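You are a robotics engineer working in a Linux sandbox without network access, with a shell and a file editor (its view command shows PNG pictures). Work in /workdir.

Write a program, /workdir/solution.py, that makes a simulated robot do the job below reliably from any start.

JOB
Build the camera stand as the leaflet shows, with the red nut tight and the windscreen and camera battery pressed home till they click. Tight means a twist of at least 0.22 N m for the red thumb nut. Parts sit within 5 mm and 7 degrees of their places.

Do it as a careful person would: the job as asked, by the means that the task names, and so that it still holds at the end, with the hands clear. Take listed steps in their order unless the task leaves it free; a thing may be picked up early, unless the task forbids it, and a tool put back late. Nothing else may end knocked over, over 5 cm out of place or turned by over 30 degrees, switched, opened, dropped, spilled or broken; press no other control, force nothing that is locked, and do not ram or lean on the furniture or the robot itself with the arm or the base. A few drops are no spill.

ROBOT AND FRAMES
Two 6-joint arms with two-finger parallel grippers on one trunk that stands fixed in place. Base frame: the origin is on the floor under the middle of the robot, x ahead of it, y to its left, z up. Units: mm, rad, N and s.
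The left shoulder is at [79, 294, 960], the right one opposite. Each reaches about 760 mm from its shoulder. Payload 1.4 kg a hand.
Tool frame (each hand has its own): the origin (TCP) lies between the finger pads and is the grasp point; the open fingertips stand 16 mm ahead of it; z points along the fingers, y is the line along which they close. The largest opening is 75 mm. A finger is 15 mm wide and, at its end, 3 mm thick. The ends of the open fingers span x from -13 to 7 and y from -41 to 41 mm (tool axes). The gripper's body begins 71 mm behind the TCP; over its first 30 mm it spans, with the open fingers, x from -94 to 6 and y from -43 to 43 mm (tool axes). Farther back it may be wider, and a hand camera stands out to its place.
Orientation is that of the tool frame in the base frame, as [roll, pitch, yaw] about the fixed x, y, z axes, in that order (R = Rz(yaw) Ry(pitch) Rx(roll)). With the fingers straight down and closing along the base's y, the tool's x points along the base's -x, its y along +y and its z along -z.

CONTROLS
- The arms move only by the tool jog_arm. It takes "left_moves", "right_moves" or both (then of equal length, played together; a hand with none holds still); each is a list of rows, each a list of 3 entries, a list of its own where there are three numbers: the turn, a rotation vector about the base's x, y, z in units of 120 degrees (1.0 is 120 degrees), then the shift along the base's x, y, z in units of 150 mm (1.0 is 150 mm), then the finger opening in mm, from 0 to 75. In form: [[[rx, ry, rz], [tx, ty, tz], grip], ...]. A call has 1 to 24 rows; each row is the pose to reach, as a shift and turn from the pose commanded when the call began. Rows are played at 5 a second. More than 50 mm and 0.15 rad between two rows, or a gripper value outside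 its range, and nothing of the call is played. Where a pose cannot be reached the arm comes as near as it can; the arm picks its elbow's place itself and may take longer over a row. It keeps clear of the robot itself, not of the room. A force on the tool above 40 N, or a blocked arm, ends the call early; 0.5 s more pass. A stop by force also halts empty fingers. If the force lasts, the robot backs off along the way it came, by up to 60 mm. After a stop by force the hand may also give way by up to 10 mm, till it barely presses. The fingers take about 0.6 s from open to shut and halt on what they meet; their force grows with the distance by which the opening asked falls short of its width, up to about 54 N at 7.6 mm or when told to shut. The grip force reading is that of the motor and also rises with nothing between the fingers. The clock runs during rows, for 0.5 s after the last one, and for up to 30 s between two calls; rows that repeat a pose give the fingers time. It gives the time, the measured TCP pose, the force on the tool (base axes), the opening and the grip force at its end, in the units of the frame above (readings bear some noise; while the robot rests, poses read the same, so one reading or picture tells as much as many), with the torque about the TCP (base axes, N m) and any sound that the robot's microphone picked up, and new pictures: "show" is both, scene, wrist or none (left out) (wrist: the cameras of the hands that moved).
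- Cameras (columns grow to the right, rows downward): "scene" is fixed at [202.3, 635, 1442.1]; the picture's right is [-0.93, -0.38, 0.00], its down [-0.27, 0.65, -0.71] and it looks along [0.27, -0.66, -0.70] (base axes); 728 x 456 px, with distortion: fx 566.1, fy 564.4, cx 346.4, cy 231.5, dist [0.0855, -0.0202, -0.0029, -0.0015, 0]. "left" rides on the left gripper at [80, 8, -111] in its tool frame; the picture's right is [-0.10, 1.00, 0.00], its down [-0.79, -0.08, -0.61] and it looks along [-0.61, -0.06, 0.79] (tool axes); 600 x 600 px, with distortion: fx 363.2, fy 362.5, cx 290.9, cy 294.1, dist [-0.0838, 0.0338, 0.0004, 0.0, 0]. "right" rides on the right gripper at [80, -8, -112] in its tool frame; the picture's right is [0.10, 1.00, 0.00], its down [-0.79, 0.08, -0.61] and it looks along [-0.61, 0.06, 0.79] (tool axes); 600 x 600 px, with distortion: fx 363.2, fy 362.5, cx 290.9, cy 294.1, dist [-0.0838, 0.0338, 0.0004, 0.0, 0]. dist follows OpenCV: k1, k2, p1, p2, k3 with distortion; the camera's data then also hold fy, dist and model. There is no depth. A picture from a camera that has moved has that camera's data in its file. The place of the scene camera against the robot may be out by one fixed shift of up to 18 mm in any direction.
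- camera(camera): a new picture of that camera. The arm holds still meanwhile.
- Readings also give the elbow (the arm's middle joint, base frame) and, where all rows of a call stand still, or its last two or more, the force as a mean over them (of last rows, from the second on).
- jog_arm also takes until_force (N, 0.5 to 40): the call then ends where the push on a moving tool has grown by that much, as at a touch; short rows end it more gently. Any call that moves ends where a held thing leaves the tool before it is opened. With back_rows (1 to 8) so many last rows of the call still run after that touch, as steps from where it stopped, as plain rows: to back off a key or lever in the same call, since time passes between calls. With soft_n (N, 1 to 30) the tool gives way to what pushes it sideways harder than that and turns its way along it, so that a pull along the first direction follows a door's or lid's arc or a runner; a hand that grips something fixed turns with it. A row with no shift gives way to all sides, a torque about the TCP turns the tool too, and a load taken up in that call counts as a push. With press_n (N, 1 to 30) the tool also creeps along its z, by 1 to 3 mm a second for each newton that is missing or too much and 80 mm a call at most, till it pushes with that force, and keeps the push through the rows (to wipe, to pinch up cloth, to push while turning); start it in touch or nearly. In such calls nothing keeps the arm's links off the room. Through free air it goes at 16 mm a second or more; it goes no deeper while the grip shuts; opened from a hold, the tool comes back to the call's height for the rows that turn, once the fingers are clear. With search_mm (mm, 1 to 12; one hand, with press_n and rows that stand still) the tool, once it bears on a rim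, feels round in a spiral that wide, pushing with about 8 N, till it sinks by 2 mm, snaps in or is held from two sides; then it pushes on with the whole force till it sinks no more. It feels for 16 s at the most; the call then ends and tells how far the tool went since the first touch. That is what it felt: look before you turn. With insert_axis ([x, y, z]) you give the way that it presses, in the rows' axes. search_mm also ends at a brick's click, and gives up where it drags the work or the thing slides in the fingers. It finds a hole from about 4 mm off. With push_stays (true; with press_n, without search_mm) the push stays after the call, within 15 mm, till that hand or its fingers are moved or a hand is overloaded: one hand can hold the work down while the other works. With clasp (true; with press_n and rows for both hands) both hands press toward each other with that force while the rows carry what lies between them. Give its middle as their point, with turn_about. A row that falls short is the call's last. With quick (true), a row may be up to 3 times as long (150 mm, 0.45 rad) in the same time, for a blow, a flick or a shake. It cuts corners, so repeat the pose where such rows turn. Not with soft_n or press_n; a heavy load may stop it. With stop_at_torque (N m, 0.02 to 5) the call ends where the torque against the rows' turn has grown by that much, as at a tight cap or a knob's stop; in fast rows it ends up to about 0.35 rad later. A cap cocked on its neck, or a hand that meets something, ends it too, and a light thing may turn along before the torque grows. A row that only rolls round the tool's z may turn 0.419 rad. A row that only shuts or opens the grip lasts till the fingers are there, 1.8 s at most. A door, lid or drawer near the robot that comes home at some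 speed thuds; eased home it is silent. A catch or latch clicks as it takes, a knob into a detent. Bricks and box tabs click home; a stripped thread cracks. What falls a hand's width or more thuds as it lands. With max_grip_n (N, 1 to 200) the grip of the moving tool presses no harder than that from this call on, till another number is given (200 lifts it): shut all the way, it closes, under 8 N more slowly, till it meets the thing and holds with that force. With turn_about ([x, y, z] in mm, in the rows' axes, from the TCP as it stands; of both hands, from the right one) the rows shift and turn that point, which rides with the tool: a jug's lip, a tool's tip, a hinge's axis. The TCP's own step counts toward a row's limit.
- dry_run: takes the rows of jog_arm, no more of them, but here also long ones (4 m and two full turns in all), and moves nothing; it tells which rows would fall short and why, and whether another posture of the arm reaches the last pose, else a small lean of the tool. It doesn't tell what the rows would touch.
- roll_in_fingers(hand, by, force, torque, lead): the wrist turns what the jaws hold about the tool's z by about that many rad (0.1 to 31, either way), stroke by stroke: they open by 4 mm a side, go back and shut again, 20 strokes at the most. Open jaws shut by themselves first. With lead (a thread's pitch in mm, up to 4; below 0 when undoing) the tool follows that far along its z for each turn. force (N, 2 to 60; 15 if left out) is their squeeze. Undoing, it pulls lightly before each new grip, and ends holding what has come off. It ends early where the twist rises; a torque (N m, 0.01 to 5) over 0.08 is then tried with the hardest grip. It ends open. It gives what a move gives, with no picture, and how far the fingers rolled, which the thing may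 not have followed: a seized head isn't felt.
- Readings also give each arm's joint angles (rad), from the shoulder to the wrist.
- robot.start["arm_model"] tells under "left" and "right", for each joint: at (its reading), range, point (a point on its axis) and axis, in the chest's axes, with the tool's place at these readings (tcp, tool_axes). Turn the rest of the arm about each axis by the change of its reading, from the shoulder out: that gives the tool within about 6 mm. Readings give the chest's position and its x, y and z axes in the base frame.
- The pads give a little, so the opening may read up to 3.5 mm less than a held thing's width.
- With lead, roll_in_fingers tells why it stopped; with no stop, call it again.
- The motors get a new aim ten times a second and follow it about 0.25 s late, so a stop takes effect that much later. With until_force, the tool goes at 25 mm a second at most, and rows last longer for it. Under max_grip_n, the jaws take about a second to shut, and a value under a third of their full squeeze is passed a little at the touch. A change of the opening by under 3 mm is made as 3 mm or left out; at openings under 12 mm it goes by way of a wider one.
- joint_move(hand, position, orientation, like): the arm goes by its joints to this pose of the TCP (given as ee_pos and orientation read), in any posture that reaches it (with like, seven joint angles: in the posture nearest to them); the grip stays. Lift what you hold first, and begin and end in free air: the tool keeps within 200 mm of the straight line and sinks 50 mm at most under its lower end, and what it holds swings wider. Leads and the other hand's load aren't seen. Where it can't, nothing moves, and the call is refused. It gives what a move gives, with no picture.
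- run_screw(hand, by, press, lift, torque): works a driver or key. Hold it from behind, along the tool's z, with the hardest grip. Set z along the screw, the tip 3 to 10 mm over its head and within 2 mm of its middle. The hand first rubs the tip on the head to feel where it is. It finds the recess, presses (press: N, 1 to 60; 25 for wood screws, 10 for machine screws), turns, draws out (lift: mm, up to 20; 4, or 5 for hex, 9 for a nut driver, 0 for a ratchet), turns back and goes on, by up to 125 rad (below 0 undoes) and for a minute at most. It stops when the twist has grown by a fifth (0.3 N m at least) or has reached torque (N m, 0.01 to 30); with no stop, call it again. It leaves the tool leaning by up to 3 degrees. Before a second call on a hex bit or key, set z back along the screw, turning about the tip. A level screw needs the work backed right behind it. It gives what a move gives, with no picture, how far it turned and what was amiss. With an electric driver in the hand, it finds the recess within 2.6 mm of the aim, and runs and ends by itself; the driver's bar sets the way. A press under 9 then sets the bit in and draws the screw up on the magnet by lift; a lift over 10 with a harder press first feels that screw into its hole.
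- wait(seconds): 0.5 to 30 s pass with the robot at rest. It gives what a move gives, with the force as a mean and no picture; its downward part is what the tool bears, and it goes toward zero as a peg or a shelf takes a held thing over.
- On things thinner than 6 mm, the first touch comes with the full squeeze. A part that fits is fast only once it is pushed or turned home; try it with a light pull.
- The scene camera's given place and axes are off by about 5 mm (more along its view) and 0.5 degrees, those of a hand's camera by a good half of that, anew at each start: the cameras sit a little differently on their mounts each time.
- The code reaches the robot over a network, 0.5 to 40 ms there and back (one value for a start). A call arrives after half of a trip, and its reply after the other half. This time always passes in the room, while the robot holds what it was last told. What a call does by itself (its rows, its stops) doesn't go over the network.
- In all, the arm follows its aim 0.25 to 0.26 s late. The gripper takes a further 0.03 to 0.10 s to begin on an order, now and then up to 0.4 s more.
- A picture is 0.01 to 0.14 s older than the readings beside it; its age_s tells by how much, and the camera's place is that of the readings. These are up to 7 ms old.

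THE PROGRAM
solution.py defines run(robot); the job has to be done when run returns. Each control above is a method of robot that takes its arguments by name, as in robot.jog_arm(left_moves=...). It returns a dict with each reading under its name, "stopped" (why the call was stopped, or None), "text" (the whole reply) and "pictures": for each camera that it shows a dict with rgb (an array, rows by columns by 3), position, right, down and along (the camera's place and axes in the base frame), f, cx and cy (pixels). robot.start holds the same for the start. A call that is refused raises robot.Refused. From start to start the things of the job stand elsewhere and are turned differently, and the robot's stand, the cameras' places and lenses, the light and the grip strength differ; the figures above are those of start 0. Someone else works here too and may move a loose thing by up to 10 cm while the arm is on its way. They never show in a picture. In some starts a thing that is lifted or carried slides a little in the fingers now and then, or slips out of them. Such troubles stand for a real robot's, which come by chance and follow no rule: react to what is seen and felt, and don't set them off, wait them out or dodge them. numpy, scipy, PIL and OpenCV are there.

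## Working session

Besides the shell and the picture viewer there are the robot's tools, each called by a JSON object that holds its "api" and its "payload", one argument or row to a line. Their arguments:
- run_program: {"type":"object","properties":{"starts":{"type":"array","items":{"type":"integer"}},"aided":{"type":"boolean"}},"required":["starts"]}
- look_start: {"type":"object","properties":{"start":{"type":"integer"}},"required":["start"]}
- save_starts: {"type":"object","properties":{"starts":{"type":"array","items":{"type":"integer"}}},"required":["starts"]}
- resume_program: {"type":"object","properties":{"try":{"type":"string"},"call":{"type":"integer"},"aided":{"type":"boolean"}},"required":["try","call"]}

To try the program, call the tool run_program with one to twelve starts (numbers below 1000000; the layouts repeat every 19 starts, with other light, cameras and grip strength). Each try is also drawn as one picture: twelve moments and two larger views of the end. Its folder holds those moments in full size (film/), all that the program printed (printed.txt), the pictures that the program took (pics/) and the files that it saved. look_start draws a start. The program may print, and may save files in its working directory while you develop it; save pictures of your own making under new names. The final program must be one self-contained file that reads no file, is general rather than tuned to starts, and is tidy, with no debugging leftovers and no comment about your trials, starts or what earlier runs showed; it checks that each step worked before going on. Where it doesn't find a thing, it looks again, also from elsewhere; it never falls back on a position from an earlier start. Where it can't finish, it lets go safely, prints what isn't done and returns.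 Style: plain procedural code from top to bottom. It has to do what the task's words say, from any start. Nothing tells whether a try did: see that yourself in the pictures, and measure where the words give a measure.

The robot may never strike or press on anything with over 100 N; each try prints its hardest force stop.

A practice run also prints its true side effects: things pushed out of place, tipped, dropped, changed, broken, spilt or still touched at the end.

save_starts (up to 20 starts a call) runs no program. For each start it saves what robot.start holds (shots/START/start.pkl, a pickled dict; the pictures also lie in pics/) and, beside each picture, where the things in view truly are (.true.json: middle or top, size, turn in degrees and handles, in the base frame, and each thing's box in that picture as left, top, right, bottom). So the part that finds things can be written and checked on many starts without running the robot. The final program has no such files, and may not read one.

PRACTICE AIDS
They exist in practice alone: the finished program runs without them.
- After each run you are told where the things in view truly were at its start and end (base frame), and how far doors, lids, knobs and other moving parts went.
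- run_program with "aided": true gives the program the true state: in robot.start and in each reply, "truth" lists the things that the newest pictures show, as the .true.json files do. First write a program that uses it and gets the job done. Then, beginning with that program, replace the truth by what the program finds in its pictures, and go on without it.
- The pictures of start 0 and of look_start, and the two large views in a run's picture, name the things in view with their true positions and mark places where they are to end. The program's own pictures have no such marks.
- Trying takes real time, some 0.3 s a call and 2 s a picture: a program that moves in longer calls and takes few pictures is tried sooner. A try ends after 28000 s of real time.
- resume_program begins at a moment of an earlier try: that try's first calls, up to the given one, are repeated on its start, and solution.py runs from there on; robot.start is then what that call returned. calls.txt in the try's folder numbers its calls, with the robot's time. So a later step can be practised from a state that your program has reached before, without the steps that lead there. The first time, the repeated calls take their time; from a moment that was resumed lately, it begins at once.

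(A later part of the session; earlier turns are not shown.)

```bash
cd /workdir && cp -r src tmp/src_040 && wc -l src/*.py && cat src/a_geometry.py src/b_models.py
```

```text
   230 src/a_geometry.py
   200 src/b_models.py
    58 src/c_arm.py
   152 src/d_vision.py
   105 src/e_hands.py
   228 src/f_motion.py
   166 src/g_looking.py
   309 src/h_finding.py
   291 src/i_grasps.py
   241 src/j_handling.py
   262 src/k_fitting.py
   110 src/z_run.py
  2352 total
"""Builds the camera stand of the leaflet with two arms and their hand cameras.

All planning is done in the kit frame: its origin lies on the kit board under the middle of the
stand plate, x points to the sockets and z up. Poses are 4 x 4 matrices, lengths are in mm.
"""
from copy import copy
from functools import cache
from itertools import product
from types import SimpleNamespace

import cv2
import numpy as np
from scipy.linalg import block_diag
from scipy.spatial.transform import Rotation

HANDS = ("left", "right")
OTHER = {"left": "right", "right": "left"}
SIDE = {"left": 1, "right": -1}
X, Y, Z = np.eye(3)


class Trouble(Exception):
    """A step did not go as it should."""


# ---------------------------------------------------------------- poses

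def frame(p=(0, 0, 0), R=None):
    T = np.eye(4)
    T[:3, 3] = p
    if R is not None:
        T[:3, :3] = R
    return T


def inv(T):
    return np.linalg.inv(T)


def carry(T, points):
    return np.asarray(points, float) @ T[:3, :3].T + T[:3, 3]


def turn(rotvec):
    return cv2.Rodrigues(np.asarray(rotvec, float))[0]


def rotvec(T):
    return Rotation.from_matrix(T[:3, :3]).as_rotvec()


def spin(axis, degrees):
    return frame(R=turn(np.radians(degrees) * np.asarray(axis, float)))


def unit(v):
    return v / np.maximum(np.linalg.norm(v, axis=-1, keepdims=True), 1e-12)


def nudge(T, step):
    """T after a shift and a turn along its own axes."""
    return T @ frame(step[:3], turn(step[3:6]))


def gap(A, B):
    """The step that nudges A to B."""
    D = inv(A) @ B
    return np.r_[D[:3, 3], rotvec(D)]


def shove(T, step):
    """T after a shift and a turn about its origin along the outer axes."""
    return frame(T[:3, 3] + step[:3], turn(step[3:6]) @ T[:3, :3])


def apart(A, B):
    """The step that shoves A to B."""
    return np.r_[B[:3, 3] - A[:3, 3], rotvec(B[:3, :3] @ A[:3, :3].T)]


def raised(T, height):
    return frame(height * Z) @ T


def size(step):
    """Length in mm and angle in degrees of a step."""
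    return np.linalg.norm(step[:3]), np.degrees(np.linalg.norm(step[3:6]))


def alike(poses, T, mm, degrees):
    return ((np.linalg.norm(poses[:, :3, 3] - T[:3, 3], axis=1) < mm)
            & ((poses[:, :3, :3] * T[:3, :3]).sum((1, 2)) > 1 + 2 * np.cos(np.radians(degrees))))


# ---------------------------------------------------------------- shapes made of convex pieces

def ring(radius, sides, z, at=(0, 0)):
    a = (np.arange(sides) + 0.5) * 2 * np.pi / sides
    return np.c_[at[0] + radius * np.cos(a), at[1] + radius * np.sin(a), np.full(sides, z)]


def rect(x0, x1, y0, y1, z):
    return np.array([[x0, y0, z], [x1, y0, z], [x1, y1, z], [x0, y1, z]], float)


def square(hx, hy, z, at=(0, 0)):
    return rect(at[0] - hx, at[0] + hx, at[1] - hy, at[1] + hy, z)


def upright(x, hy, z0, z1):
    return np.array([[x, -hy, z0], [x, hy, z0], [x, hy, z1], [x, -hy, z1]], float)


def prism(low, high):
    """A convex solid between two outlines. An edge is its two ends and its two faces' normals."""
    low2, high2, n = np.roll(low, -1, 0), np.roll(high, -1, 0), len(low)
    caps = [np.cross(o[1] - o[0], o[2] - o[0]) for o in (low, high)]
    normals = unit(np.vstack([np.cross(high2 - low, high - low2)] + caps))
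    on = np.vstack([(low + low2 + high + high2) / 4, low[0], high[0]])
    normals *= np.sign(((on - (low.mean(0) + high.mean(0)) / 2) * normals).sum(1))[:, None]
    walls = normals[:-2]
    edges = np.concatenate([np.stack([low, low2, walls, np.tile(normals[-2], (n, 1))], 1),
                            np.stack([high, high2, walls, np.tile(normals[-1], (n, 1))], 1),
                            np.stack([low, high, walls, np.roll(walls, 1, 0)], 1)])
    return dict(edges=edges, planes=np.c_[normals, (on * normals).sum(1)], low=low, high=high)


def box(x0, x1, y0, y1, z0, z1):
    return prism(rect(x0, x1, y0, y1, z0), rect(x0, x1, y0, y1, z1))


def block(hx, hy, z0, z1, at=(0, 0)):
    return prism(square(hx, hy, z0, at), square(hx, hy, z1, at))


def drum(radius, z0, z1, at=(0, 0), sides=20):
    return prism(ring(radius, sides, z0, at), ring(radius, sides, z1, at))


def mark(outline, normal):
    """An outline drawn on a face."""
    normals = np.broadcast_to(normal, outline.shape)
    return dict(edges=np.stack([outline, np.roll(outline, -1, 0), normals, normals], 1))


def band(radius, z0, z1):
    """A stripe round the top of a drum."""
    stripe = drum(radius, z0, z1)
    return dict(mark(stripe["low"], stripe["planes"][:-2, :3]), low=stripe["low"], high=stripe["high"])


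def mouth(rim, throat):
    """The two outlines of a chamfered hole."""
    slope = -prism(throat, rim)["planes"][:-2, :3]
    out = np.tile(unit(rim.mean(0) - throat.mean(0)), (len(rim), 1))
    return dict(sunk=True, edges=np.concatenate([np.stack([rim, np.roll(rim, -1, 0), out, out], 1),
                                                 np.stack([throat, np.roll(throat, -1, 0), out, slope], 1)]))


def solid(pieces):
    """The pieces' bounding planes, for tests of distance and sight."""
    pieces = [p for p in pieces if "planes" in p]
    corners = np.vstack([np.vstack([p["low"], p["high"]]) for p in pieces])
    middle = (corners.min(0) + corners.max(0)) / 2
    return SimpleNamespace(planes=np.vstack([p["planes"] for p in pieces]), corners=corners, middle=middle,
                           pieces=pieces, first=np.cumsum([0] + [len(p["planes"]) for p in pieces[:-1]]),
                           radius=np.linalg.norm(corners - middle, axis=1).max())


def grown(S, by):
    S = copy(S)
    S.planes = S.planes + [0, 0, 0, by]
    S.corners = np.vstack([S.corners + by * way for way in (X, Y, Z, -X, -Y, -Z)])
    return S


def distance(S, points):
    """How far the points lie outside a solid (below 0 inside; a little short near corners)."""
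    return np.maximum.reduceat(S.planes[:, :3] @ points.T - S.planes[:, 3:], S.first).min(0)


def skin(pieces, step):
    """Points spread over the pieces' surfaces."""
    points = []
    for p in (p for p in pieces if "planes" in p):
        low, high = p["low"], p["high"]
        count = np.ceil(np.linalg.norm(np.roll(low, -1, 0) - low, axis=1) / step).astype(int)
        loops = [np.vstack([np.linspace(a, b, k, endpoint=False) for a, b, k in zip(o, np.roll(o, -1, 0), count)])
                 for o in (low, high)]
        points += list(np.linspace(*loops, int(np.linalg.norm(high[0] - low[0]) / step) + 2))
        for loop in loops:
            points += list(np.linspace(loop.mean(0), loop, int(np.linalg.norm(loop[0] - loop.mean(0)) / step) + 1,
                                       endpoint=False))
    points = np.vstack(points)
    return points[np.unique(np.round(points / (0.6 * step)), axis=0, return_index=True)[1]]


def shape(pieces, step=1.5):
    """A solid with points along the edges that a camera can see."""
    S = solid(pieces)
    edges = np.concatenate([p["edges"] for p in pieces])
    piece = np.concatenate([np.full(len(p["edges"]), i) for i, p in enumerate(pieces)])
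    drawn = np.array(["planes" not in p for p in pieces])[piece]
    steps = np.array([p.get("step", step) for p in pieces])[piece]
    count = np.maximum(1, np.round(np.linalg.norm(edges[:, 1] - edges[:, 0], axis=1) / steps)).astype(int)
    i = np.repeat(np.arange(len(edges)), count)
    along = edges[i, 1] - edges[i, 0]
    P = edges[i, 0] + np.concatenate([(np.arange(c) + 0.5) / c for c in count])[:, None] * along
    across = np.cross(unit(along), edges[i, 2])
    filled = sum((distance(S, P + 0.2 * (np.cos(a) * edges[i, 2] + np.sin(a) * across)) < 0).astype(int)
                 for a in (np.arange(16) + 0.5) * np.pi / 8)
    keep = drawn[i] | ((filled != 8) & (filled < 16))
    i = i[keep]
    S.P, S.tangent, S.N1, S.N2 = P[keep], unit(along[keep]), edges[i, 2], edges[i, 3]
    S.drawn, S.piece = drawn[i], piece[i]
    S.sunk = np.array(["sunk" in p for p in pieces])[S.piece]
    S.sharp = S.drawn | ((S.N1 * S.N2).sum(1) < 0.75)
    S.pieces = pieces
    return S


def hidden(S, points, eye, grow):
    """Which points the solid, grown by so much, hides from the eye."""
    normals, offsets = S.planes[:, :3], S.planes[:, 3:] + grow
    a = normals @ points.T - offsets
    b = normals @ eye[:, None] - offsets - a
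    t = -a / np.where(np.abs(b) < 1e-9, 1e-9, b)
    enter = np.maximum.reduceat(np.where(b < 0, t, 0), S.first)
    leave = np.minimum.reduceat(np.where(b >= 0, t, 1), S.first)
    return (np.maximum(enter, 0) < np.minimum(leave, 1)).any(0)


# ---------------------------------------------------------------- the gripper

def finger(side):
    """A finger of the shut gripper: its tip, its middle and its root."""
    cuts = [rect(x0, x1, side * y0, side * y1, z) for z, x0, x1, y0, y1 in (
        (15.7, -6.3, 5.6, 0.2, 2.9), (-11.6, -29.1, 6.1, 0.6, 7.5), (-50.3, -48.6, 6.4, 4.4, 23.2))]
    return [prism(cuts[1], cuts[0]), prism(cuts[2], cuts[1]), box(-94, 7, side * 2, side * 28, -71, -52)]


def moved(pieces, T):
    return [prism(carry(T, p["low"]), carry(T, p["high"])) for p in pieces]


def limb(a, b, radius):
    z = unit(b - a)
    x = unit(np.cross(z, [0.3, 0.5, 0.8]))
    return moved([drum(radius, -radius / 2, np.linalg.norm(b - a) + radius / 2, sides=8)],
                 frame(a, np.c_[x, np.cross(z, x), z]))[0]


FINGERS = {side: finger(side) for side in (1, -1)}
PALM = [box(-94, 7, -48, 48, -104, -62), drum(42, -166, -104, (-44, 0), 10), box(0, 75, -14, 14, -140, -120),
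        *moved([block(17, 24, -27, 3)], frame((80, 0, -111)) @ spin(Y, -37.7))]
FINGER_SKIN = {side: np.vstack([skin(f[:1], 5), skin(f[1:2], 10), skin(f[2:], 20)]) for side, f in FINGERS.items()}
PALM_SKIN = skin(PALM, 22)
WIDEST = 75.0


@cache
def gripper(opening, bare=False):
    """The gripper; bare, it is as much of it as its own camera can see."""
    return solid(PALM[:1 if bare else None] + [
        p for side, f in FINGERS.items() for p in moved(f, frame(side * opening / 2 * Y))])


OUTERMOST = gripper(0).corners


def gripper_skin(opening):
    return np.vstack([PALM_SKIN] + [points + side * opening / 2 * Y for side, points in FINGER_SKIN.items()])


# ---------------------------------------------------------------- the kit and what stands round it

def painted(piece, colour, step=1.5):
    return dict(piece, colour=colour, step=step)


def socket(half, bore, z0, z1, at):
    return [painted(block(half, half, z0, z1, at), "dark"),
            mouth(square(bore + 2, bore + 2, z1, at), square(bore, bore, z1 - 2, at))]


PLATE_TOP, TABLE_TOP = 7.0, -5.0
LAMP_SOCKET, POST_SOCKET, MIC_SOCKET = (62.3, 76.1), (62.3, 0), (62.3, -76.2)
BOARD, PLATE, GREEN = (-160, 180, -310, 310), (-85, 85, -105, 105), (-78.2, 34.7, -92.4, 92.4)
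KIT = shape([
    painted(mark(rect(*GREEN, PLATE_TOP), Z), "green", 3),
    painted(box(*BOARD, TABLE_TOP, 0), None, 8),
    painted(box(*PLATE, 0, PLATE_TOP), "dark", 4),
    *socket(8.8, 4.2, PLATE_TOP, 33.3, LAMP_SOCKET),
    *socket(16.8, 10.3, PLATE_TOP, 43.3, POST_SOCKET),
    painted(drum(12.95, PLATE_TOP, 33.4, MIC_SOCKET), "dark"),
    mouth(ring(10.2, 20, 33.4, MIC_SOCKET), ring(8.1, 20, 31.3, MIC_SOCKET)),
    painted(block(17.8, 17.8, 0, 25.5, (105, 175)), "dark", 2.5),
    painted(block(11.9, 11.9, 0, 25.6, (105, -180)), "dark", 2.5),
    painted(drum(13.9, 0, 25, (120, -270)), "dark", 2.5),
    painted(block(7.9, 31.9, 0, 15.8, (30, -255)), "dark", 2.5),
    painted(block(19, 19, 0, 22.6, (-90, -165)), "dark", 2.5),
    painted(block(9.5, 16.5, 0, 10, (-90, -250)), "dark", 2.5)])
FIXTURES = [solid([p]) for p in KIT.pieces[3:] if "planes" in p]
LEAFLET = solid([prism(rect(193, 420, -260, 260, TABLE_TOP), rect(385, 420, -260, 260, 268))])
TRAY_AREA = (185, 400, 225, 530)
TRAY = solid([box(*TRAY_AREA, TABLE_TOP, 45)])


def within(area, points, grow=0.0):
    x, y = points[..., 0], points[..., 1]
    return (x > area[0] - grow) & (x < area[1] + grow) & (y > area[2] - grow) & (y < area[3] + grow)


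def level_grid(area, step, height):
    return np.stack(np.meshgrid(np.arange(area[0], area[1], step), np.arange(area[2], area[3], step), float(height)),
                    -1)[:, :, 0]


def ground(points, grow=0.0):
    """Height of the plate, the board or the table under the points."""
    return np.where(within(PLATE, points, grow), PLATE_TOP, np.where(within(BOARD, points, grow), 0, TABLE_TOP))


# ---------------------------------------------------------------- the parts, each as it stands in the stand

def lamp_pieces():
    head = [box(-4.7, 11, -30.8, 30.8, 64.5, 103.7), box(-12, -4.7, -30.8, 30.8, 64.5, 67)]
    for s in (1, -1):
        head += [box(-12, -4.7, s * 27.7, s * 30.8, 67, 104), box(-12, -8.8, s * 24, s * 27.7, 67, 104)]
    return [painted(p, "dark") for p in head] + [
        painted(block(4, 4, 0, 64.5), "silver"), painted(mark(upright(-4.7, 26.5, 68.7, 101), -X), "light")]


def arm_pieces():
    pieces = [box(-54, 16, -16, 16, 0, 14.6), block(26, 26, 0, 14.6, (-80, 0))]
    for a, b in ((1, 1), (1, -1), (-1, 1), (-1, -1)):
        pieces += [box(-80 + a * 20.7, -80 + a * 23.2, b * 13.5, b * 23.2, 14.6, 20.8),
                   box(-80 + a * 13.5, -80 + a * 20.7, b * 20.7, b * 23.2, 14.6, 20.8)]
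    holes = [mark(outline, normal) for z, normal in ((14.6, Z), (0, -Z))
             for outline in (square(6.1, 6.1, z), ring(13.4, 24, z, (-80, 0)))]
    return [painted(p, "blue") for p in pieces] + holes


def part(pieces, colour, turns, rests, grips, **more):
    """A part looks the same after each of its turns, and can lie with any of its rests' sides down.

    A grip is a point between the fingertips, the axis along which they close, the width there and a cost.
    """
    S = shape(pieces)
    S.colour, S.turns, S.grips, S.skin = colour, turns, grips, skin(pieces, 4)
    S.rests = [lying(S, down) for down in rests]
    core = solid([p for p in pieces if p.get("colour") == colour])
    S.core, sides = core.middle, np.ptp(core.corners, axis=0)
    S.twins = [frame(S.core, R) @ frame(-S.core) for R in Rotation.create_group("O").as_matrix()
               if np.abs(np.abs(R @ sides) / sides - 1).max() < 0.15]
    vars(S).update(round=len(turns) > 8, firm=len(rests), holder=None, telltale=-X, squeeze=200, give=0, slack=0,
                   rim=more["depth"], push=8, clicks=False, hollow=False, facings=1, patch="light", play=(3.5, 5.5))
    vars(S).update(more)
    return S


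def lying(S, down):
    """The pose of a part that lies with this side down and its middle over the origin."""
    down = unit(np.asarray(down, float))
    T = frame(R=Rotation.align_vectors([-Z], [down])[0].as_matrix())
    return frame(-carry(T, S.middle) * [1, 1, 0] - carry(T, S.corners)[:, 2].min() * Z) @ T


def about_z(count):
    return [spin(Z, 360 * k / count) for k in range(count)]


def flat_turns(height):
    over = frame(height * Z) @ spin(X, 180)
    return about_z(2) + [T @ over for T in about_z(2)]


PARTS = {
    "lamp": part(
        lamp_pieces(), "dark", about_z(1), (-X, X, Y, -Y, Z),
        [((0, 0, 84), Y, 62, 0), ((0, 0, 94), Y, 62, 0.3), ((-0.5, 23, 84), X, 23, 1), ((-0.5, -23, 84), X, 23, 1),
         ((3.1, 0, 92), X, 15.7, 0.6), ((3, 19, 84), Z, 39.5, 0.8), ((3, -19, 84), Z, 39.5, 0.8),
         ((0, 0, 45), Y, 8, 0.6), ((0, 0, 45), X, 8, 0.6), ((0, 0, 22), Y, 8, 1.2), ((0, 0, 22), X, 8, 1.2)],
        holder=(105, -180, 0, 26), base="kit", seat=frame((*LAMP_SOCKET, PLATE_TOP)), depth=26.3, facings=2),
    "diffuser": part(
        [painted(block(1.5, 27.5, 0, 51), "white")], "white", flat_turns(51),
        [X, Y, Z] + [X + slope * axis for slope in (0.4, 1, 3) for axis in (Y, Z)],
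        [((0, y, z), X, 3, 0.3 + abs(y) / 60) for y in (-17, 0, 17) for z in (42, 9)]
        + [((0, 0, z), Y, 55, 0.5) for z in (44, 25.5, 7)] + [((0, y, 25.5), Z, 51, 0.7) for y in (-18, 0, 18)],
        holder=(30, -255, 0, 16), base="lamp", seat=frame((-8.2, 0, 67)), depth=37, slack=12, squeeze=20, firm=0,
        play=(4, 8)),
    "microphone": part(
        [painted(drum(8, 0, 88), "silver"), painted(band(8, 73, 88), "dark"),
         painted(prism(ring(8, 20, 88), ring(6, 20, 90)), "silver")], "silver", about_z(24), (X, -Z),
        [((0, 0, z), Y, 16, cost) for z, cost in ((58, 0), (74, 0.3), (35, 0.3), (14, 0.8))],
        holder=(120, -270, 0, 25), base="kit", seat=frame((*MIC_SOCKET, PLATE_TOP)), depth=26.4, patch="dark", firm=1),
    "windscreen": part(
        [painted(drum(15, 0, 38, sides=24), "orange")], "orange", about_z(24), (X, -Z, Z),
        [((0, 0, 22), Y, 30, 0), ((0, 0, 30), Y, 30, 0.5), ((0, 0, 9), Y, 30, 0.8), ((-5, 0, 19), Z, 38, 1.2)],
        base="microphone", seat=frame((0, 0, 65)), depth=23, slack=2, squeeze=8, give=6, telltale=Z, clicks=True,
        hollow=True),
    "post": part(
        [painted(block(10, 10, 0, 160.3), "silver"), painted(block(6, 6, 160.3, 173), "silver"),
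         painted(drum(2.85, 173, 188, sides=12), "silver")], "silver", about_z(4), (X, -Z),
        [((0, 0, z), Y, 20, cost) for z, cost in ((95, 0), (120, 0.2), (145, 0.5), (70, 0.2), (35, 0.8))],
        holder=(105, 175, 0, 26), base="kit", seat=frame((*POST_SOCKET, PLATE_TOP)), depth=36.3, firm=1),
    "arm": part(
        arm_pieces(), "blue", about_z(1), (-Z, Z, (-0.1, 1, 0), (-0.1, -1, 0)),
        [((x, 0, 9), Y, 32, cost) for x, cost in ((-15, 0), (-33, 0.2), (3, 0.3))]
        + [((-80, 0, 9), Y, 52, 1.2), ((-25, 0, 7.3), Z, 14.6, 1)],
        base="post", seat=frame((0, 0, 160.3)), depth=28, rim=12.7, play=(7.5, 8)),
    "nut": part(
        [painted(drum(16.6, 8, 22), "red"), painted(drum(8.8, 0, 8, sides=16), "dark")],
        "red", about_z(24), (-Z, Z, X),
        [((0, 0, 15), X, 33, 0), ((0, 0, 13), Z, 22, 1)],
        base="post", seat=frame((0, 0, 174.8)), depth=13.2, slack=5.5, play=(8.5, 8)),
    "camera": part(
        [painted(block(20, 20, 22, 58), "dark"), painted(drum(12, 0, 22), "dark"),
         mouth(square(7.4, 14.4, 58), square(5.9, 12.9, 56.5)),
         painted(mark(upright(-20, 16.3, 30.5, 54.2), -X), "light")],
        "dark", about_z(1), (-Z, Z, X, -X, Y, -Y),
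        [((0, 0, 40), Y, 40, 0), ((0, 0, 40), X, 40, 0.1), ((0, 0, 48), Y, 40, 0.4), ((0, 0, 48), X, 40, 0.5),
         ((0, 0, 10), Y, 24, 1), ((0, 0, 10), X, 24, 1)],
        holder=(-90, -165, 2, 23), base="arm", seat=frame((-80, 0, -7.2)), depth=22, facings=4),
    "battery": part(
        [painted(block(5.5, 12.5, 0, 33), "yellow")], "yellow", flat_turns(33), (X, Y, Z),
        [((x, 0, z), Y, 25, 0.2 * abs(x) / 4 + (z > 25) * 0.3) for x in (-4, 0, 4) for z in (22, 27)]
        + [((4, 0, 16.5), Z, 33, 0.6), ((0, 0, 24), X, 11, 0.2)],
        holder=(-90, -250, 0, 10), base="camera", seat=frame((0, 0, 39)), depth=19, slack=2, push=28, clicks=True),
}
```

```bash
cd /workdir && cat src/e_hands.py src/f_motion.py
```

```text
# ---------------------------------------------------------------- where the hands truly are

# An arm's errors: offsets of its joints, their sag, the kit's place against the arm, and the joints' play.
OFFSETS, SAG, STAND, PLAY = slice(0, 6), slice(6, 12), slice(12, 18), slice(18, 24)
USUAL_ERRORS = np.r_[np.zeros(6), np.radians([0, 0.55, 0.15, 0.45, 0, 0]), np.zeros(12)]
ERROR_SIZES = np.r_[np.radians([1, 1.2, 1.2, 2.5, 2.5, 2.5]), np.radians([0.01, 0.3, 0.3, 0.4, 0.3, 0.1]),
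                    12, 12, 7, np.radians([0.3, 0.3, 2]), np.radians([0.05, 0.08, 0.08, 0.15, 0.15, 0.15])]
BACKLASH = np.radians(0.09)
PICTURE_ERROR = np.diag(np.r_[0.25, 0.25, 0.25, np.radians([0.05, 0.05, 0.05])] ** 2)


def new_hand(name, reading):
    hand = SimpleNamespace(name=name, errors=USUAL_ERRORS, doubt=np.diag(ERROR_SIZES ** 2), kit=None, mount=None,
                           mount_share=-1, white=None, grip=WIDEST, load=None, held_width=0, leans=False, shunned=[])
    take_reading(hand, reading)
    hand.aim, hand.q_seen = hand.read, hand.q
    return hand


def take_reading(hand, reading):
    hand.read = frame(reading[hand.name + "_ee_pos"],
                      Rotation.from_euler("xyz", reading[hand.name + "_orientation"]).as_matrix())
    hand.q = backward(hand.name, hand.read)[0]
    hand.width = max(reading[hand.name + "_width"], 0)
    hand.force = np.array(reading.get(hand.name + "_mean force", reading[hand.name + "_wrist_force"]))
    hand.torque = np.array(reading[hand.name + "_wrist_torque"])


def play_left(hand, q):
    """The share of the joints' play, as last seen, that still holds at these angles."""
    return np.exp(-np.abs(q - hand.q_seen) / 0.25)


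def joint_errors(hand, q, errors):
    T, joints = forward(hand.name, q)
    lever = (T @ [-40, 0, -110, 1])[:, None, :3] - joints[:, [0, 0, 1, 2, 3, 3]]
    left = np.cross(Z, unit(joints[:, 0] - [60, 300 * SIDE[hand.name], 960]))
    axes = np.stack([0 * left, left, left, left, np.cross(left, unit(joints[:, 3] - joints[:, 2])), T[:, :3, 2]], 1)
    moments = (np.cross(Z, lever) * axes).sum(2) / [1, 400, 300, 150, 100, 10]
    return errors[..., OFFSETS] + errors[..., SAG] * moments + errors[..., PLAY] * play_left(hand, q)


def kit_pose(hand):
    """The kit frame in the base frame, as this arm finds it."""
    return nudge(hand.kit, hand.errors[STAND])


def posture(hand):
    return hand.q + joint_errors(hand, hand.q, hand.errors)[0]


def tool_pose(hand):
    return inv(kit_pose(hand)) @ forward(hand.name, posture(hand))[0][0]


def postures_for(hand, poses):
    return backward(hand.name, kit_pose(hand) @ poses)


def readings_for(hand, q):
    """The poses that are read when the arm truly has these postures."""
    first = q - joint_errors(hand, q, hand.errors)
    return forward(hand.name, q - joint_errors(hand, first, hand.errors))[0]


def expect(hand, V):
    """Gives a new view the pose that the arm's known errors lead one to expect, and its doubt."""
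    keep = np.ones(24)
    keep[PLAY] = play_left(hand, hand.q)
    hand.errors, hand.q_seen = hand.errors * keep, hand.q
    hand.doubt = hand.doubt * np.outer(keep, keep) + np.diag((1 - keep ** 2) * ERROR_SIZES ** 2)
    trials = hand.errors + 1e-3 * np.diag(ERROR_SIZES)
    q = np.tile(hand.q, (24, 1))
    poses = forward(hand.name, q + joint_errors(hand, q, trials))[0]
    V.tool, V.mount = tool_pose(hand), hand.mount
    slopes = np.array([gap(V.tool, inv(nudge(hand.kit, e[STAND])) @ T) for e, T in zip(trials, poses)]).T
    slopes /= 1e-3 * ERROR_SIZES
    V.doubt = slopes @ hand.doubt @ slopes.T + np.outer(slopes[:, 0], slopes[:, 0]) * BACKLASH ** 2 + PICTURE_ERROR
    V.gain = hand.doubt @ slopes.T @ inv(V.doubt)


def learn(hand, V):
    """Takes what a fitted view shows into the arm's errors."""
    hand.errors = hand.errors + V.gain @ V.went
    hand.doubt = hand.doubt - V.gain @ (V.doubt - V.left) @ V.gain.T
    V.doubt = V.left


def fit_mount(hand, V):
    """Finds where the camera sits on its hand from the outlines of the fingers, unless that is known better."""
    V = copy(V)
    V.tool, V.mount = inv(hand.read) @ V.given, np.eye(4)
    V.doubt = np.diag([3, 3, 5] + [0.004] * 3) ** 2
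    fingers = [body(shape(f[:2]), frame(side * hand.width / 2 * Y)) for side, f in FINGERS.items()]
    for b in fingers:
        b.shape.sharp[:] = False
        b.shape.N1[b.shape.P[:, 2] < -45] = b.shape.N2[b.shape.P[:, 2] < -45] = 0
    for shift in sorted(product((0, -3, 3, -6, 6), (0, -3, 3, -6, 6), (0, -7, 7, -14, 14)), key=np.linalg.norm):
        trial = copy(V)
        settle([trial], fingers, (4, 3, 2, 2, 1.5, 1, 1, 0.7, 0.7), start=np.r_[shift, 0, 0, 0])
        share = np.mean([b.share for b in fingers])
        if share > hand.mount_share + 0.02:
            hand.mount, hand.mount_share = trial.tool, share


# ---------------------------------------------------------------- free room

SHELF = solid([box(-200, 163, -600, 600, 600, 872), box(-200, 135, -420, 420, 600, 925)])
LINK_RADIUS = 48.0


def place_of(job, b):
    return tool_pose(job.hands[b.hand]) @ b.pose if b.hand else b.pose


def arm_solids(hand, q=None, opening=None, bare=False):
    """The gripper and the links of an arm, each with its pose in the kit frame."""
    T, joints = forward(hand.name, posture(hand) if q is None else q)
    back = inv(kit_pose(hand))
    links = solid([limb(a, b, LINK_RADIUS - 6) for a, b in zip(joints[0], joints[0, 1:])])
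    return [(gripper(hand.width if opening is None else opening, bare), back @ T[0]), (links, back)]


def obstacles(job, hand, skip=(), other_arm=True):
    found = [(S, np.eye(4)) for S in (*FIXTURES, LEAFLET, TRAY)] + [(SHELF, inv(kit_pose(hand)))]
    found += [(b.shape, place_of(job, b)) for name, b in job.things.items()
              if name not in skip and b.hand != hand.name]
    return found + (arm_solids(job.hands[OTHER[hand.name]]) if other_arm else [])


def room(points, solids, cap=30.0, floor=True):
    """For each set of points, their least distance from the solids; the ground counts as a little farther."""
    flat = points.reshape(-1, 3)
    least = np.minimum(flat[:, 2] - ground(flat, 3) + 2.5, cap) if floor else np.full(len(flat), cap)
    x, y, z = np.ascontiguousarray(flat.T)
    for S, pose in solids:
        corners = carry(pose, S.corners)
        low, high = corners.min(0) - cap, corners.max(0) + cap
        near = np.flatnonzero((x > low[0]) & (x < high[0]) & (y > low[1]) & (y < high[1])
                              & (z > low[2]) & (z < high[2]))
        if len(near):
            least[near] = np.minimum(least[near], distance(S, carry(inv(pose), flat[near])))
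    return least.reshape(points.shape[:-1]).min(-1)


def spread_over(poses, points):
    return points @ poses[:, :3, :3].transpose(0, 2, 1) + poses[:, None, :3, 3]


def clearance(hand, q, solids, opening, load=None):
    """How near the arm comes to the solids in each posture."""
    T, joints = forward(hand.name, q)
    back = inv(kit_pose(hand))
    links = np.concatenate([np.linspace(joints[:, k], joints[:, k + 1], n, axis=1)[:, skip:]
                            for k, n, skip in ((0, 6, 3), (1, 7, 1), (2, 3, 1), (3, 2, 1))], 1)
    fingers = np.vstack([points + side * opening / 2 * Y for side, points in FINGER_SKIN.items()])
    least = np.minimum(room(spread_over(back @ T, fingers), solids),
                       room(spread_over(back @ T, PALM_SKIN), solids, 34) - 4)
    if load is not None:
        least = np.minimum(least, room(spread_over(back @ T, load), solids))
    return np.minimum(least, room(carry(back, links), solids, 30 + LINK_RADIUS) - LINK_RADIUS)


def load_skin(job, hand):
    b = job.things.get(hand.load)
    return None if b is None else carry(b.pose, b.shape.skin[::3])


# ---------------------------------------------------------------- moving

def absorb(job, reply):
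    for hand in job.hands.values():
        take_reading(hand, reply)
    job.heard += reply["text"].lower()


def play(job, hand, poses, may_stop=False, **options):
    """Sends the tool through poses, given as they are read. Tells whether it was stopped on the way."""
    poses = [T for a, b in zip([hand.aim, *poses], poses) for T in steps_to(a, apart(a, b), 45, 0.14)]
    for k in range(0, len(poses), 24):
        steps = [apart(hand.aim, T) for T in poses[k:k + 24]]
        rows = [[(s[3:] / np.radians(120)).tolist(), (s[:3] / 150).tolist(), float(hand.grip)] for s in steps]
        reply = job.robot.jog_arm(**{hand.name + "_moves": rows}, **options)
        absorb(job, reply)
        aim, short = poses[k:k + 24][-1], "out of reach" in reply["text"]
        bumped, hand.leans = "leant on" in reply["text"] and not hand.leans, "leant on" in reply["text"]
        hand.aim = hand.read if reply["stopped"] or short and size(apart(hand.read, aim))[0] > 6 else aim
        if hand.load and hand.grip == 0 and lost_load(hand, reply):
            name, hand.load = hand.load, None
            forget(job, name)
            raise Trouble(f"the {name} slipped out of the {hand.name} hand")
        if reply["stopped"]:
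            if may_stop:
                return True
            raise Trouble(f"the {hand.name} arm was stopped: {reply['stopped']}")
        if bumped or short and size(apart(hand.read, aim))[0] > (6 if "other arm" in reply["text"] else 20):
            raise Trouble(f"the {hand.name} arm does not get through")
    return False


def forget(job, name):
    """Strikes a part from those whose places are known, and notes where to look for it first."""
    job.lost[name] = place_of(job, job.things.pop(name))


def lost_load(hand, reply):
    return hand.width < min(2, hand.held_width / 3) or "left the" in str(reply["stopped"])


def steps_to(start, step, length, angle=0.1):
    count = int(max(size(step)[0] / length, np.linalg.norm(step[3:]) / angle)) + 1
    return [shove(start, step * k / count) for k in range(1, count + 1)]


def reading_at(hand, pose):
    q = postures_for(hand, pose)
    if leeway(q)[0] < -0.06:
        raise Trouble(f"a pose is out of the {hand.name} arm's reach")
    return readings_for(hand, q)[0]


def glide(job, hand, pose, length=12.0, hold=1, **options):
    """Moves the tool in a straight line by as much as it is away from the pose."""
    poses = steps_to(hand.aim, apart(hand.read, reading_at(hand, pose)), length)
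    return play(job, hand, poses + poses[-1:] * hold, **options)


def withdraw(job, hand, pose, length):
    """Glides to a pose or, at the end of its reach, as far toward it as the arm goes."""
    if leeway(postures_for(hand, pose))[0] > -0.05:
        glide(job, hand, pose, length)
    else:
        shift = kit_pose(hand)[:3, :3] @ apart(tool_pose(hand), pose)[:3]
        play(job, hand, steps_to(hand.aim, np.r_[shift, 0, 0, 0], length))


def home_in(job, hand, pose, tip):
    """Brings a point that rides with the tool onto its place against the joints' friction, each time from above."""
    goal, lever = reading_at(hand, pose), frame(tip)
    for gain in (0.9, 0.6, 0.5):
        error = apart(hand.read @ lever, goal @ lever)
        if np.linalg.norm(error[:2]) < 0.7 and abs(error[2]) < 2 and size(error)[1] < 1:
            return
        aim = shove(hand.aim @ lever, gain * error) @ inv(lever)
        play(job, hand, steps_to(hand.aim, apart(hand.aim, raised(aim, 12)), 8)
             + [raised(aim, height) for height in (12, 9, 6, 4, 2.5, 1.5, 0.7, 0)])


def twists(hand, q, tip):
    """For each posture, the joints' torques (N mm) that one newton downward at the tip calls for."""
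    q = np.atleast_2d(q)[:, None] + 1e-4 * np.eye(7, 6, -1)
    heights = (forward(hand.name, q.reshape(-1, 6))[0][:, 2] @ np.r_[tip, 1]).reshape(-1, 7)
    return (heights[:, :1] - heights[:, 1:]) / 1e-4


def leaning(hand, pose, tip, force):
    """The command that makes the soft joints press straight down at the tip while the tool is read at this pose."""
    q = backward(hand.name, pose)
    return forward(hand.name, q + force * twists(hand, q, tip) / STIFFNESS)[0][0]


def set_grip(job, hand, opening, **options):
    hand.grip = opening
    play(job, hand, [hand.aim] * 2, **options)


def between(hand, postures):
    """Closely spaced postures along straight lines in the joints, and how far along each one is."""
    q = [postures[0][None]]
    for a, b in zip(postures, postures[1:]):
        q.append(np.linspace(a, b, int(np.abs((b - a) * [650, 600, 450, 260, 220, 130]).max() / 14) + 2)[1:])
    q = np.vstack(q)
    T = forward(hand.name, q)[0]
    shifts = np.linalg.norm(np.diff(T[:, :3, 3], axis=0), axis=1)
    turns = np.linalg.norm(np.diff(T[:, :3, :3], axis=0), axis=(1, 2)) / np.sqrt(2)
    return q, np.r_[0, np.cumsum(np.maximum(shifts, 300 * turns) + 1e-6)]


def detours(hand, start, goal):
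    """Lists of postures to pass through, the plainest first."""
    def lifted(q, height):
        up = backward(hand.name, raised(forward(hand.name, q)[0][0], height))
        return up[0] if leeway(up)[0] > 0.03 else q - [0, height / 450, 0, 0, 0, 0]

    yield []
    heights = (0, 40, 90, 160, 240)
    for a, b in sorted(((a, b) for a in heights for b in heights), key=sum)[1:]:
        yield [lifted(start, a), lifted(goal, b)]
    chance = np.random.default_rng(0)
    for _ in range(120):
        middle = (start + goal) / 2 + chance.normal(size=6) * [0.4, 0.3, 0.3, 0.4, 0.4, 0.4] - [0, 0.45, 0, 0, 0, 0]
        yield [lifted(start, chance.choice(heights[:3])), middle, lifted(goal, chance.choice(heights[:3]))]


def travel(job, hand, pose, opening=None):
    """Takes the hand to a pose along a way that keeps clear of all that is known, slowly where it is close."""
    start, goal = posture(hand), postures_for(hand, pose)[0]
    solids, load = obstacles(job, hand), load_skin(job, hand)
    opening = hand.grip if opening is None else opening
    wide, best = max(hand.width, opening), None
    for through in detours(hand, start, goal):
        if through and leeway(np.array(through)).min() < min(0, leeway(start[None])[0] - 0.01):
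            continue
        q, along = between(hand, [start, *through, goal])
        free = clearance(hand, q, solids, wide, load)
        needed = np.minimum(20, np.minimum(free[0] - 1 + 0.2 * along, free[-1] - 1 + 0.2 * (along[-1] - along)))
        spare = (free - needed).min()
        if best is None or spare > best[0]:
            best = spare, q, along, free
        if spare >= 0:
            break
    spare, q, along, free = best
    if spare < -8:
        hand.shunned += [pose] * 2
        raise Trouble(f"no free way for the {hand.name} arm")
    marks = [0.0]
    while marks[-1] < along[-1]:
        near, gone, to_go = free[np.abs(along - marks[-1]) < 40].min(), marks[-1], along[-1] - marks[-1]
        marks.append(gone + min(np.clip(1.3 * near, 10, 36), 12 + 0.6 * gone, 6 + 0.5 * to_go))
    poses = readings_for(hand, np.array([np.interp(marks[1:], along, angles) for angles in q.T]).T)
    slack = apart(hand.read, hand.aim)
    hand.grip = opening
    play(job, hand, [shove(T, slack * max(0, 0.8 - 0.2 * k)) for k, T in enumerate([*poses, *[poses[-1]] * 2])])
    hand.aim = shove(hand.aim, 0.3 * apart(hand.aim, hand.read))


def park(job, hand):
    """Takes the hand up and out to its own side."""
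    rest = inv(kit_pose(hand)) @ frame((290, 420 * SIDE[hand.name], 1010)) @ spin(Y, 180)
    if size(apart(tool_pose(hand), rest))[0] > 30:
        travel(job, hand, rest)
```

```bash
cd /workdir && cat src/i_grasps.py
```

```text
# ---------------------------------------------------------------- choosing grasps

FINGERTIP, APPROACH, REGRASP, FREE_LIFT = 15.7, 45.0, 3.0, 30.0

# The least leeway in the joints (rad) and room (mm) for a grasp that is planned, and for one that is already made.
PLANNED, MADE = (0.07, 3.5), (0.02, 2.0)


def backed(T, length):
    return T @ frame((0, 0, -length))


def opened(width, by=15):
    return min(width + by, WIDEST)


def grasps_of(S):
    """The tool poses, in the part's frame, in which the fingers hold the part and touch it nowhere else."""
    if not hasattr(S, "grasps"):
        rows = []
        for point, axis, width, cost in S.grips:
            across = np.roll(axis, 1)
            middle = frame(point, np.c_[np.cross(axis, across), axis, across])
            shut, wide = gripper(width + 1), gripper(opened(width))
            for angle, flip, (beyond, extra) in product(range(0, 360, 15), (0, 180), ((13, 0), (8, 0.2), (3, 0.7))):
                T = backed(middle @ spin(Y, angle) @ spin(Z, flip), FINGERTIP - beyond)
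                points = carry(inv(T), S.skin[::2])
                passed = np.vstack([points, points + 20 * Z])
                if distance(shut, points).min() > 0 and distance(wide, passed).min() > 2.5:
                    rows.append((T, width, cost + extra))
        S.grasps = grasp_list(*zip(*rows))
    return S.grasps


def grasp_list(poses, widths, costs, limits=PLANNED):
    return SimpleNamespace(poses=np.array(poses), widths=np.array(widths, float), costs=np.array(costs, float),
                           limits=limits)


def tire_of(S, grasp):
    """Makes a grasp dearer each time that it is used, so that the hands never go round in circles."""
    grasps = grasps_of(S)
    grasps.costs += 1.5 * np.any([alike(grasps.poses, T @ grasp, 12, 10) for T in S.turns], 0)


def lowest(tools):
    return (tools[:, 2, :3] @ OUTERMOST.T).min(1) + tools[:, 2, 3]


def tool_costs(hand, tools, widths, lift, solids, by=15, limits=PLANNED):
    """What it costs to come to these tool poses from behind and to rise from them; inf where it cannot be done."""
    costs = np.full(len(tools), np.inf)
    i = np.flatnonzero((tools[:, 2, 2] < 0.5) & (lowest(tools) > TABLE_TOP))
    postures = [postures_for(hand, T) for T in (tools[i], backed(tools[i], APPROACH), raised(tools[i], lift))]
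    margin = np.min([leeway(q) for q in postures], 0)
    postures.append((2 * postures[0] + postures[1]) / 3)
    for width in set(widths[i[margin > limits[0]]]):
        k = np.flatnonzero((margin > limits[0]) & (widths[i] == width))
        if solids is None:
            free = room(spread_over(tools[i[k]], gripper(opened(width, by)).corners), [])
        else:
            free = np.min([clearance(hand, q[k], solids, opened(width, by)) for q in postures], 0)
        costs[i[k]] = np.where(free > limits[1], np.interp(margin[k], (0.07, 0.15, 0.3), (1.4, 0.45, 0))
                               + 0.2 * np.maximum(0, 7 - free), np.inf)
    for T in hand.shunned:
        costs += 2.5 * alike(tools, T, 60, 22)
    return costs + 0.6 * np.maximum(0, 0.2 + SIDE[hand.name] * tools[:, 1, 2])


def access(hand, S, grasps, pose, lift, solids=None, by=15):
    """What each grasp costs with the part at this pose, and the turn of the part that suits it best."""
    turns = np.array(S.turns)
    tools = (pose @ turns[:, None] @ grasps.poses).reshape(-1, 4, 4)
    costs = tool_costs(hand, tools, np.tile(grasps.widths, len(turns)), lift, solids, by, grasps.limits)
    costs = costs.reshape(len(turns), -1)
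    return costs.min(0), turns[costs.argmin(0)]


def is_due(job, name):
    """Whether all the parts that come before this one are in."""
    return job.done >= set(list(PARTS)[:list(PARTS).index(name)])


def seat_of(job, name):
    S = PARTS[name]
    return S.seat if S.base == "kit" else job.things[S.base].pose @ S.seat


def lift_for(job, name):
    """How far a part has to rise to be clear of its holder or its seat."""
    S, pose = PARTS[name], job.things[name].pose
    if S.holder and np.linalg.norm(carry(pose, S.middle)[:2] - S.holder[:2]) < 10 and abs(pose[2, 2]) > 0.9:
        return S.holder[3] + 18
    if is_due(job, name) and offset(S, pose, seat_of(job, name))[0] < S.depth + 5:
        return S.depth + 18
    return FREE_LIFT


def free_spots(job, name, count):
    """Level spots on the plate or the board that are far from all else, the best first."""
    left, reach = job.hands["left"], min(PARTS[name].radius, 50) + 6
    spots = level_grid(BOARD, 10, 0).reshape(-1, 3)
    spots[:, 2] = ground(spots)
    spots = spots[within(PLATE, spots, -reach) | (within(BOARD, spots, -reach) & ~within(PLATE, spots, reach))]
    free = room(spots[:, None] + np.outer([15, 60, 120, 170], Z), obstacles(job, left, (name,), False), 110, False)
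    out_of_the_way = np.linalg.norm(carry(kit_pose(left), spots)[:, :2] - (370, 0), axis=1)
    score, found = np.where(free > 0.6 * reach, free - 0.25 * out_of_the_way, -np.inf), []
    while len(found) < count and score.max() > -np.inf:
        found.append(spots[score.argmax()])
        score[np.linalg.norm(spots - found[-1], axis=1) < 440 / count] = -np.inf
    return found


def resting_poses(job, name, rests, count=4):
    """Poses in which the part lies on level ground at a free spot."""
    poses = [frame(spot) @ T @ rest for spot in free_spots(job, name, count) for rest in rests for T in about_z(12)]
    points = spread_over(np.reshape(poses, (-1, 4, 4)), PARTS[name].skin[::8])
    free = room(points, obstacles(job, job.hands["left"], (name,), False), floor=False)
    sunk = (ground(points, 3) - points[..., 2]).max(1)
    return [pose for pose, fits in zip(poses, (free > 10) & (sunk < 1)) if fits]


def meeting_poses(job, S):
    """Poses over the table in which a part might be passed from hand to hand."""
    chance, count = np.random.default_rng(0), 40000
    poses = np.tile(np.eye(4), (count, 1, 1))
    poses[:, :3, :3] = Rotation.random(count, chance).as_matrix()
    poses[:, :3, 3] = chance.uniform((-155, -240, 60), (-70, 240, 220), (count, 3))
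    poses[:, 1, 3] -= kit_pose(job.hands["left"])[1, 3]
    return poses @ frame(-S.middle)


def hand_gaps(giver, width, takers):
    """The gap between one gripper that holds a part and the other as it comes to each of these grasps."""
    gaps = np.zeros(len(takers.poses))
    for taker_width in set(takers.widths):
        k = takers.widths == taker_width
        poses = np.concatenate([inv(giver) @ backed(takers.poses[k], length) for length in (0, 20)])
        first, second = opened(width, 10), opened(taker_width, 12)
        both_ways = [room(spread_over(T, gripper_skin(one)[::3]), [(gripper(other), np.eye(4))], 25, False)
                     for T, one, other in ((poses, second, first), (inv(poses), first, second))]
        gaps[k] = np.reshape(both_ways, (4, -1)).min(0)
    return gaps


def varied(grasps, costs, count):
    """The cheapest grasps that are not much like each other."""
    costs, chosen = costs.copy(), []
    while len(chosen) < count and costs.min() < np.inf:
        chosen.append(costs.argmin())
        costs[alike(grasps.poses, grasps.poses[chosen[-1]], 7, 18)] = np.inf
    return chosen


def meeting_costs(hand, meetings, grasp):
    """What it costs a hand to hold a part with this grasp at each of the meeting poses."""
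    costs, way = np.full(len(meetings), np.inf), meetings[:, :3, :3] @ grasp[:3, 2]
    i = np.flatnonzero((way[:, 0] > -0.6) & (way[:, 1] * SIDE[hand.name] < 0.3) & (way[:, 2] < 0.5))
    tools = meetings[i] @ grasp
    margin = leeway(postures_for(hand, tools))
    i, tools, margin = i[margin > 0.08], tools[margin > 0.08], margin[margin > 0.08]
    margin = np.minimum(margin, leeway(postures_for(hand, backed(tools, APPROACH))))
    costs[i] = np.where((margin > 0.08) & (lowest(tools) > 20), 3 * np.maximum(0, 0.3 - margin), np.inf)
    return costs


def handovers(job, S, giver, held, chosen, grasps, values):
    """Ways to pass a part on from the chosen grasps, each a cost, both grasps and the meeting pose."""
    taker = job.hands[OTHER[giver.name]]
    turns = S.turns[::max(1, len(S.turns) // 4)]
    good = varied(grasps, values + grasps.costs, 100 // len(turns))
    if not good or not chosen:
        return []
    takers = grasp_list([T @ grasps.poses[k] for k in good for T in turns], np.repeat(grasps.widths[good], len(turns)),
                        np.repeat((values + grasps.costs)[good], len(turns)))
    meetings, ways = meeting_poses(job, S), []
    taking = np.array([meeting_costs(taker, meetings, T) for T in takers.poses])
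    for k in chosen:
        giving = meeting_costs(giver, meetings, held.poses[k]) + 0.002 * meetings[:, 2, 3]
        i = np.flatnonzero(giving < np.inf)
        gaps = hand_gaps(held.poses[k], held.widths[k], takers)
        crowding = np.where(gaps > 5, 0.1 * np.maximum(0, 20 - gaps), np.inf)
        costs = taking[:, i] + giving[i] + (takers.costs + crowding)[:, None]
        ways += [(costs[j, m] + REGRASP, k, takers.poses[j], takers.widths[j], meetings[i[m]])
                 for j, m in np.argwhere(costs < min(costs.min(initial=99) + 1.5, 99))]
    return sorted(ways, key=lambda way: way[0])


def seating_costs(job, name, grasps):
    S = PARTS[name]
    return {hand.name: access(hand, S, grasps, raised(seat_of(job, name), S.slack), S.depth + 20 - S.slack,
                              obstacles(job, hand, (name,), False), 8) for hand in job.hands.values()}


def with_regrasp(job, name, grasps, values, wanted):
    """What finishing costs from each grasp if the part may first be set down or handed over once more."""
    S, better = PARTS[name], {side: costs.copy() for side, costs in values.items()}
    for pose in resting_poses(job, name, S.rests[:S.firm]):
        costs = {side: access(hand, S, grasps, pose, FREE_LIFT)[0] for side, hand in job.hands.items()}
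        onward = min((costs[side] + grasps.costs + values[side]).min() for side in HANDS) + REGRASP
        better = {side: np.minimum(better[side], costs[side] + onward) for side in HANDS}
    for side, hand in job.hands.items():
        chosen = varied(grasps, wanted[side], 60)
        for cost, k, *_ in handovers(job, S, hand, grasps, chosen, grasps, values[OTHER[side]]):
            better[side][k] = min(better[side][k], cost)
    return better


def slants(tools):
    """Changes to tool poses that a part lying free forgives, each with its cost: leans, swings, a shallow grip."""
    upward = tools[:, 2, :3]
    steps = [(np.tile(np.r_[0, 0, 0, np.radians(lean), 0, 0], (len(tools), 1)), 2) for lean in (6, -6)]
    steps += [(np.c_[0 * upward, np.radians(swing) * upward], 2 + abs(swing) / 10) for swing in (10, -10, 20, -20)]
    rise = np.clip(ground(tools[:, :3, 3], 45) + 1.3 - lowest(tools), 0, 5.5)
    steps += [(np.c_[upward * rise[:, None], 0 * upward], 3)]
    for step, cost in steps:
        changes = np.tile(np.eye(4), (len(tools), 1, 1))
        changes[:, :3, 3], changes[:, :3, :3] = step[:, :3], Rotation.from_rotvec(step[:, 3:]).as_matrix()
        yield changes, cost


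def picking_costs(job, name, hand, grasps):
    """For each grasp: what picking the part up costs, its turn for that, and a slant that helps the hand to reach."""
    b, solids, lift = job.things[name], obstacles(job, hand, (name,), False), lift_for(job, name)
    turns = np.array(b.shape.turns)
    tools, widths = (b.pose @ turns[:, None] @ grasps.poses).reshape(-1, 4, 4), np.tile(grasps.widths, len(turns))
    costs, changes = tool_costs(hand, tools, widths, lift, solids), np.tile(np.eye(4), (len(tools), 1, 1))
    for change, extra in slants(tools) if lift == FREE_LIFT else ():
        i = np.flatnonzero(costs == np.inf)
        costs[i], changes[i] = tool_costs(hand, tools[i] @ change[i], widths[i], lift, solids) + extra, change[i]
    costs = costs.reshape(len(turns), -1)
    best = costs.argmin(0)
    return costs.min(0) + grasps.costs, turns[best], changes.reshape(len(turns), -1, 4, 4)[best, np.arange(len(best))]


def choose_pick(job, name):
    """The hand, the grasp, its width and the slant with which to pick a part up; None if no hand can."""
    b, S = job.things[name], PARTS[name]
    grasps = grasps_of(S)
    if S.round and abs(b.pose[2, 2]) < 0.9:
        b.pose = b.pose @ spin(Z, np.degrees(np.arctan2(b.pose[2, 1], b.pose[2, 0])))
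    picks = {side: picking_costs(job, name, hand, grasps) for side, hand in job.hands.items()}
    first = {side: picks[side][0] for side in HANDS}
    if min(costs.min() for costs in first.values()) == np.inf:
        return None
    values = {side: costs for side, (costs, _) in seating_costs(job, name, grasps).items()}
    for regrasps in range(3):
        totals = {side: first[side] + np.minimum(values[side], 5 * REGRASP) for side in HANDS}
        side = min(HANDS, key=lambda side: totals[side].min())
        k = totals[side].argmin()
        if totals[side][k] < REGRASP * (regrasps + 1.5) or regrasps == 2:
            break
        values = with_regrasp(job, name, grasps, values,
                              {side: np.minimum(first[side], grasps.costs + 20) for side in HANDS})
    b.pose = b.pose @ picks[side][1][k]
    return job.hands[side], grasps.poses[k], grasps.widths[k], picks[side][2][k]


def pinches(S, pose, count):
    """Random tool poses whose fingers close within 45 degrees of one of a part's grips; their widths and angles."""
    chance = np.random.default_rng(0)
    grips = [(carry(pose @ T, point), (pose @ T)[:3, :3] @ axis, width)
             for T in S.turns for point, axis, width, _ in S.grips]
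    chosen = chance.integers(len(grips), size=count)
    points, axes, widths = (np.array(column, float)[chosen] for column in zip(*grips))
    tools = np.tile(np.eye(4), (count, 1, 1))
    tools[:, :3, :3] = Rotation.random(count, chance).as_matrix()
    tools[:, :3, 3] = (points + np.cross(axes, chance.normal(size=(count, 3)) * 6)
                       - tools[:, :3, 2] * chance.uniform(3, 13, (count, 1)))
    angles = np.degrees(np.arccos(np.minimum(np.abs((axes * tools[:, :3, 1]).sum(1)), 1)))
    keep = (angles < 45) & (tools[:, 2, 2] < -0.3)
    return tools[keep], widths[keep], angles[keep]


def choose_pinch(job, name):
    """A hand, a grasp and a width that are too crude to build with, but will do to lift a part."""
    b = job.things[name]
    tools, widths, angles = pinches(b.shape, b.pose, 400000)
    costs = np.array([tool_costs(hand, tools, widths, FREE_LIFT, None) for hand in job.hands.values()]) + angles / 20
    order = np.argwhere(costs < np.inf)[np.argsort(costs[costs < np.inf])]
    solids = {side: obstacles(job, hand, (name,), False) for side, hand in job.hands.items()}
    for side, k in ((HANDS[h], k) for h, k in order):
        points = carry(inv(tools[k]) @ b.pose, b.shape.skin)
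        held = points[(np.abs(points[:, 0]) < 5) & (points[:, 2] < FINGERTIP - 2.5) & (points[:, 2] > -10), 1]
        if (len(held) > 3 and np.ptp(held) > widths[k] - 1 and abs(held.min() + held.max()) < 8
                and distance(gripper(opened(widths[k])), np.vstack([points, points + 20 * Z])).min() > 2
                and tool_costs(job.hands[side], tools[[k]], widths[[k]], FREE_LIFT, solids[side])[0] < np.inf):
            return job.hands[side], inv(b.pose) @ tools[k], widths[k]
    raise Trouble(f"no hand can get at the {name}")
```

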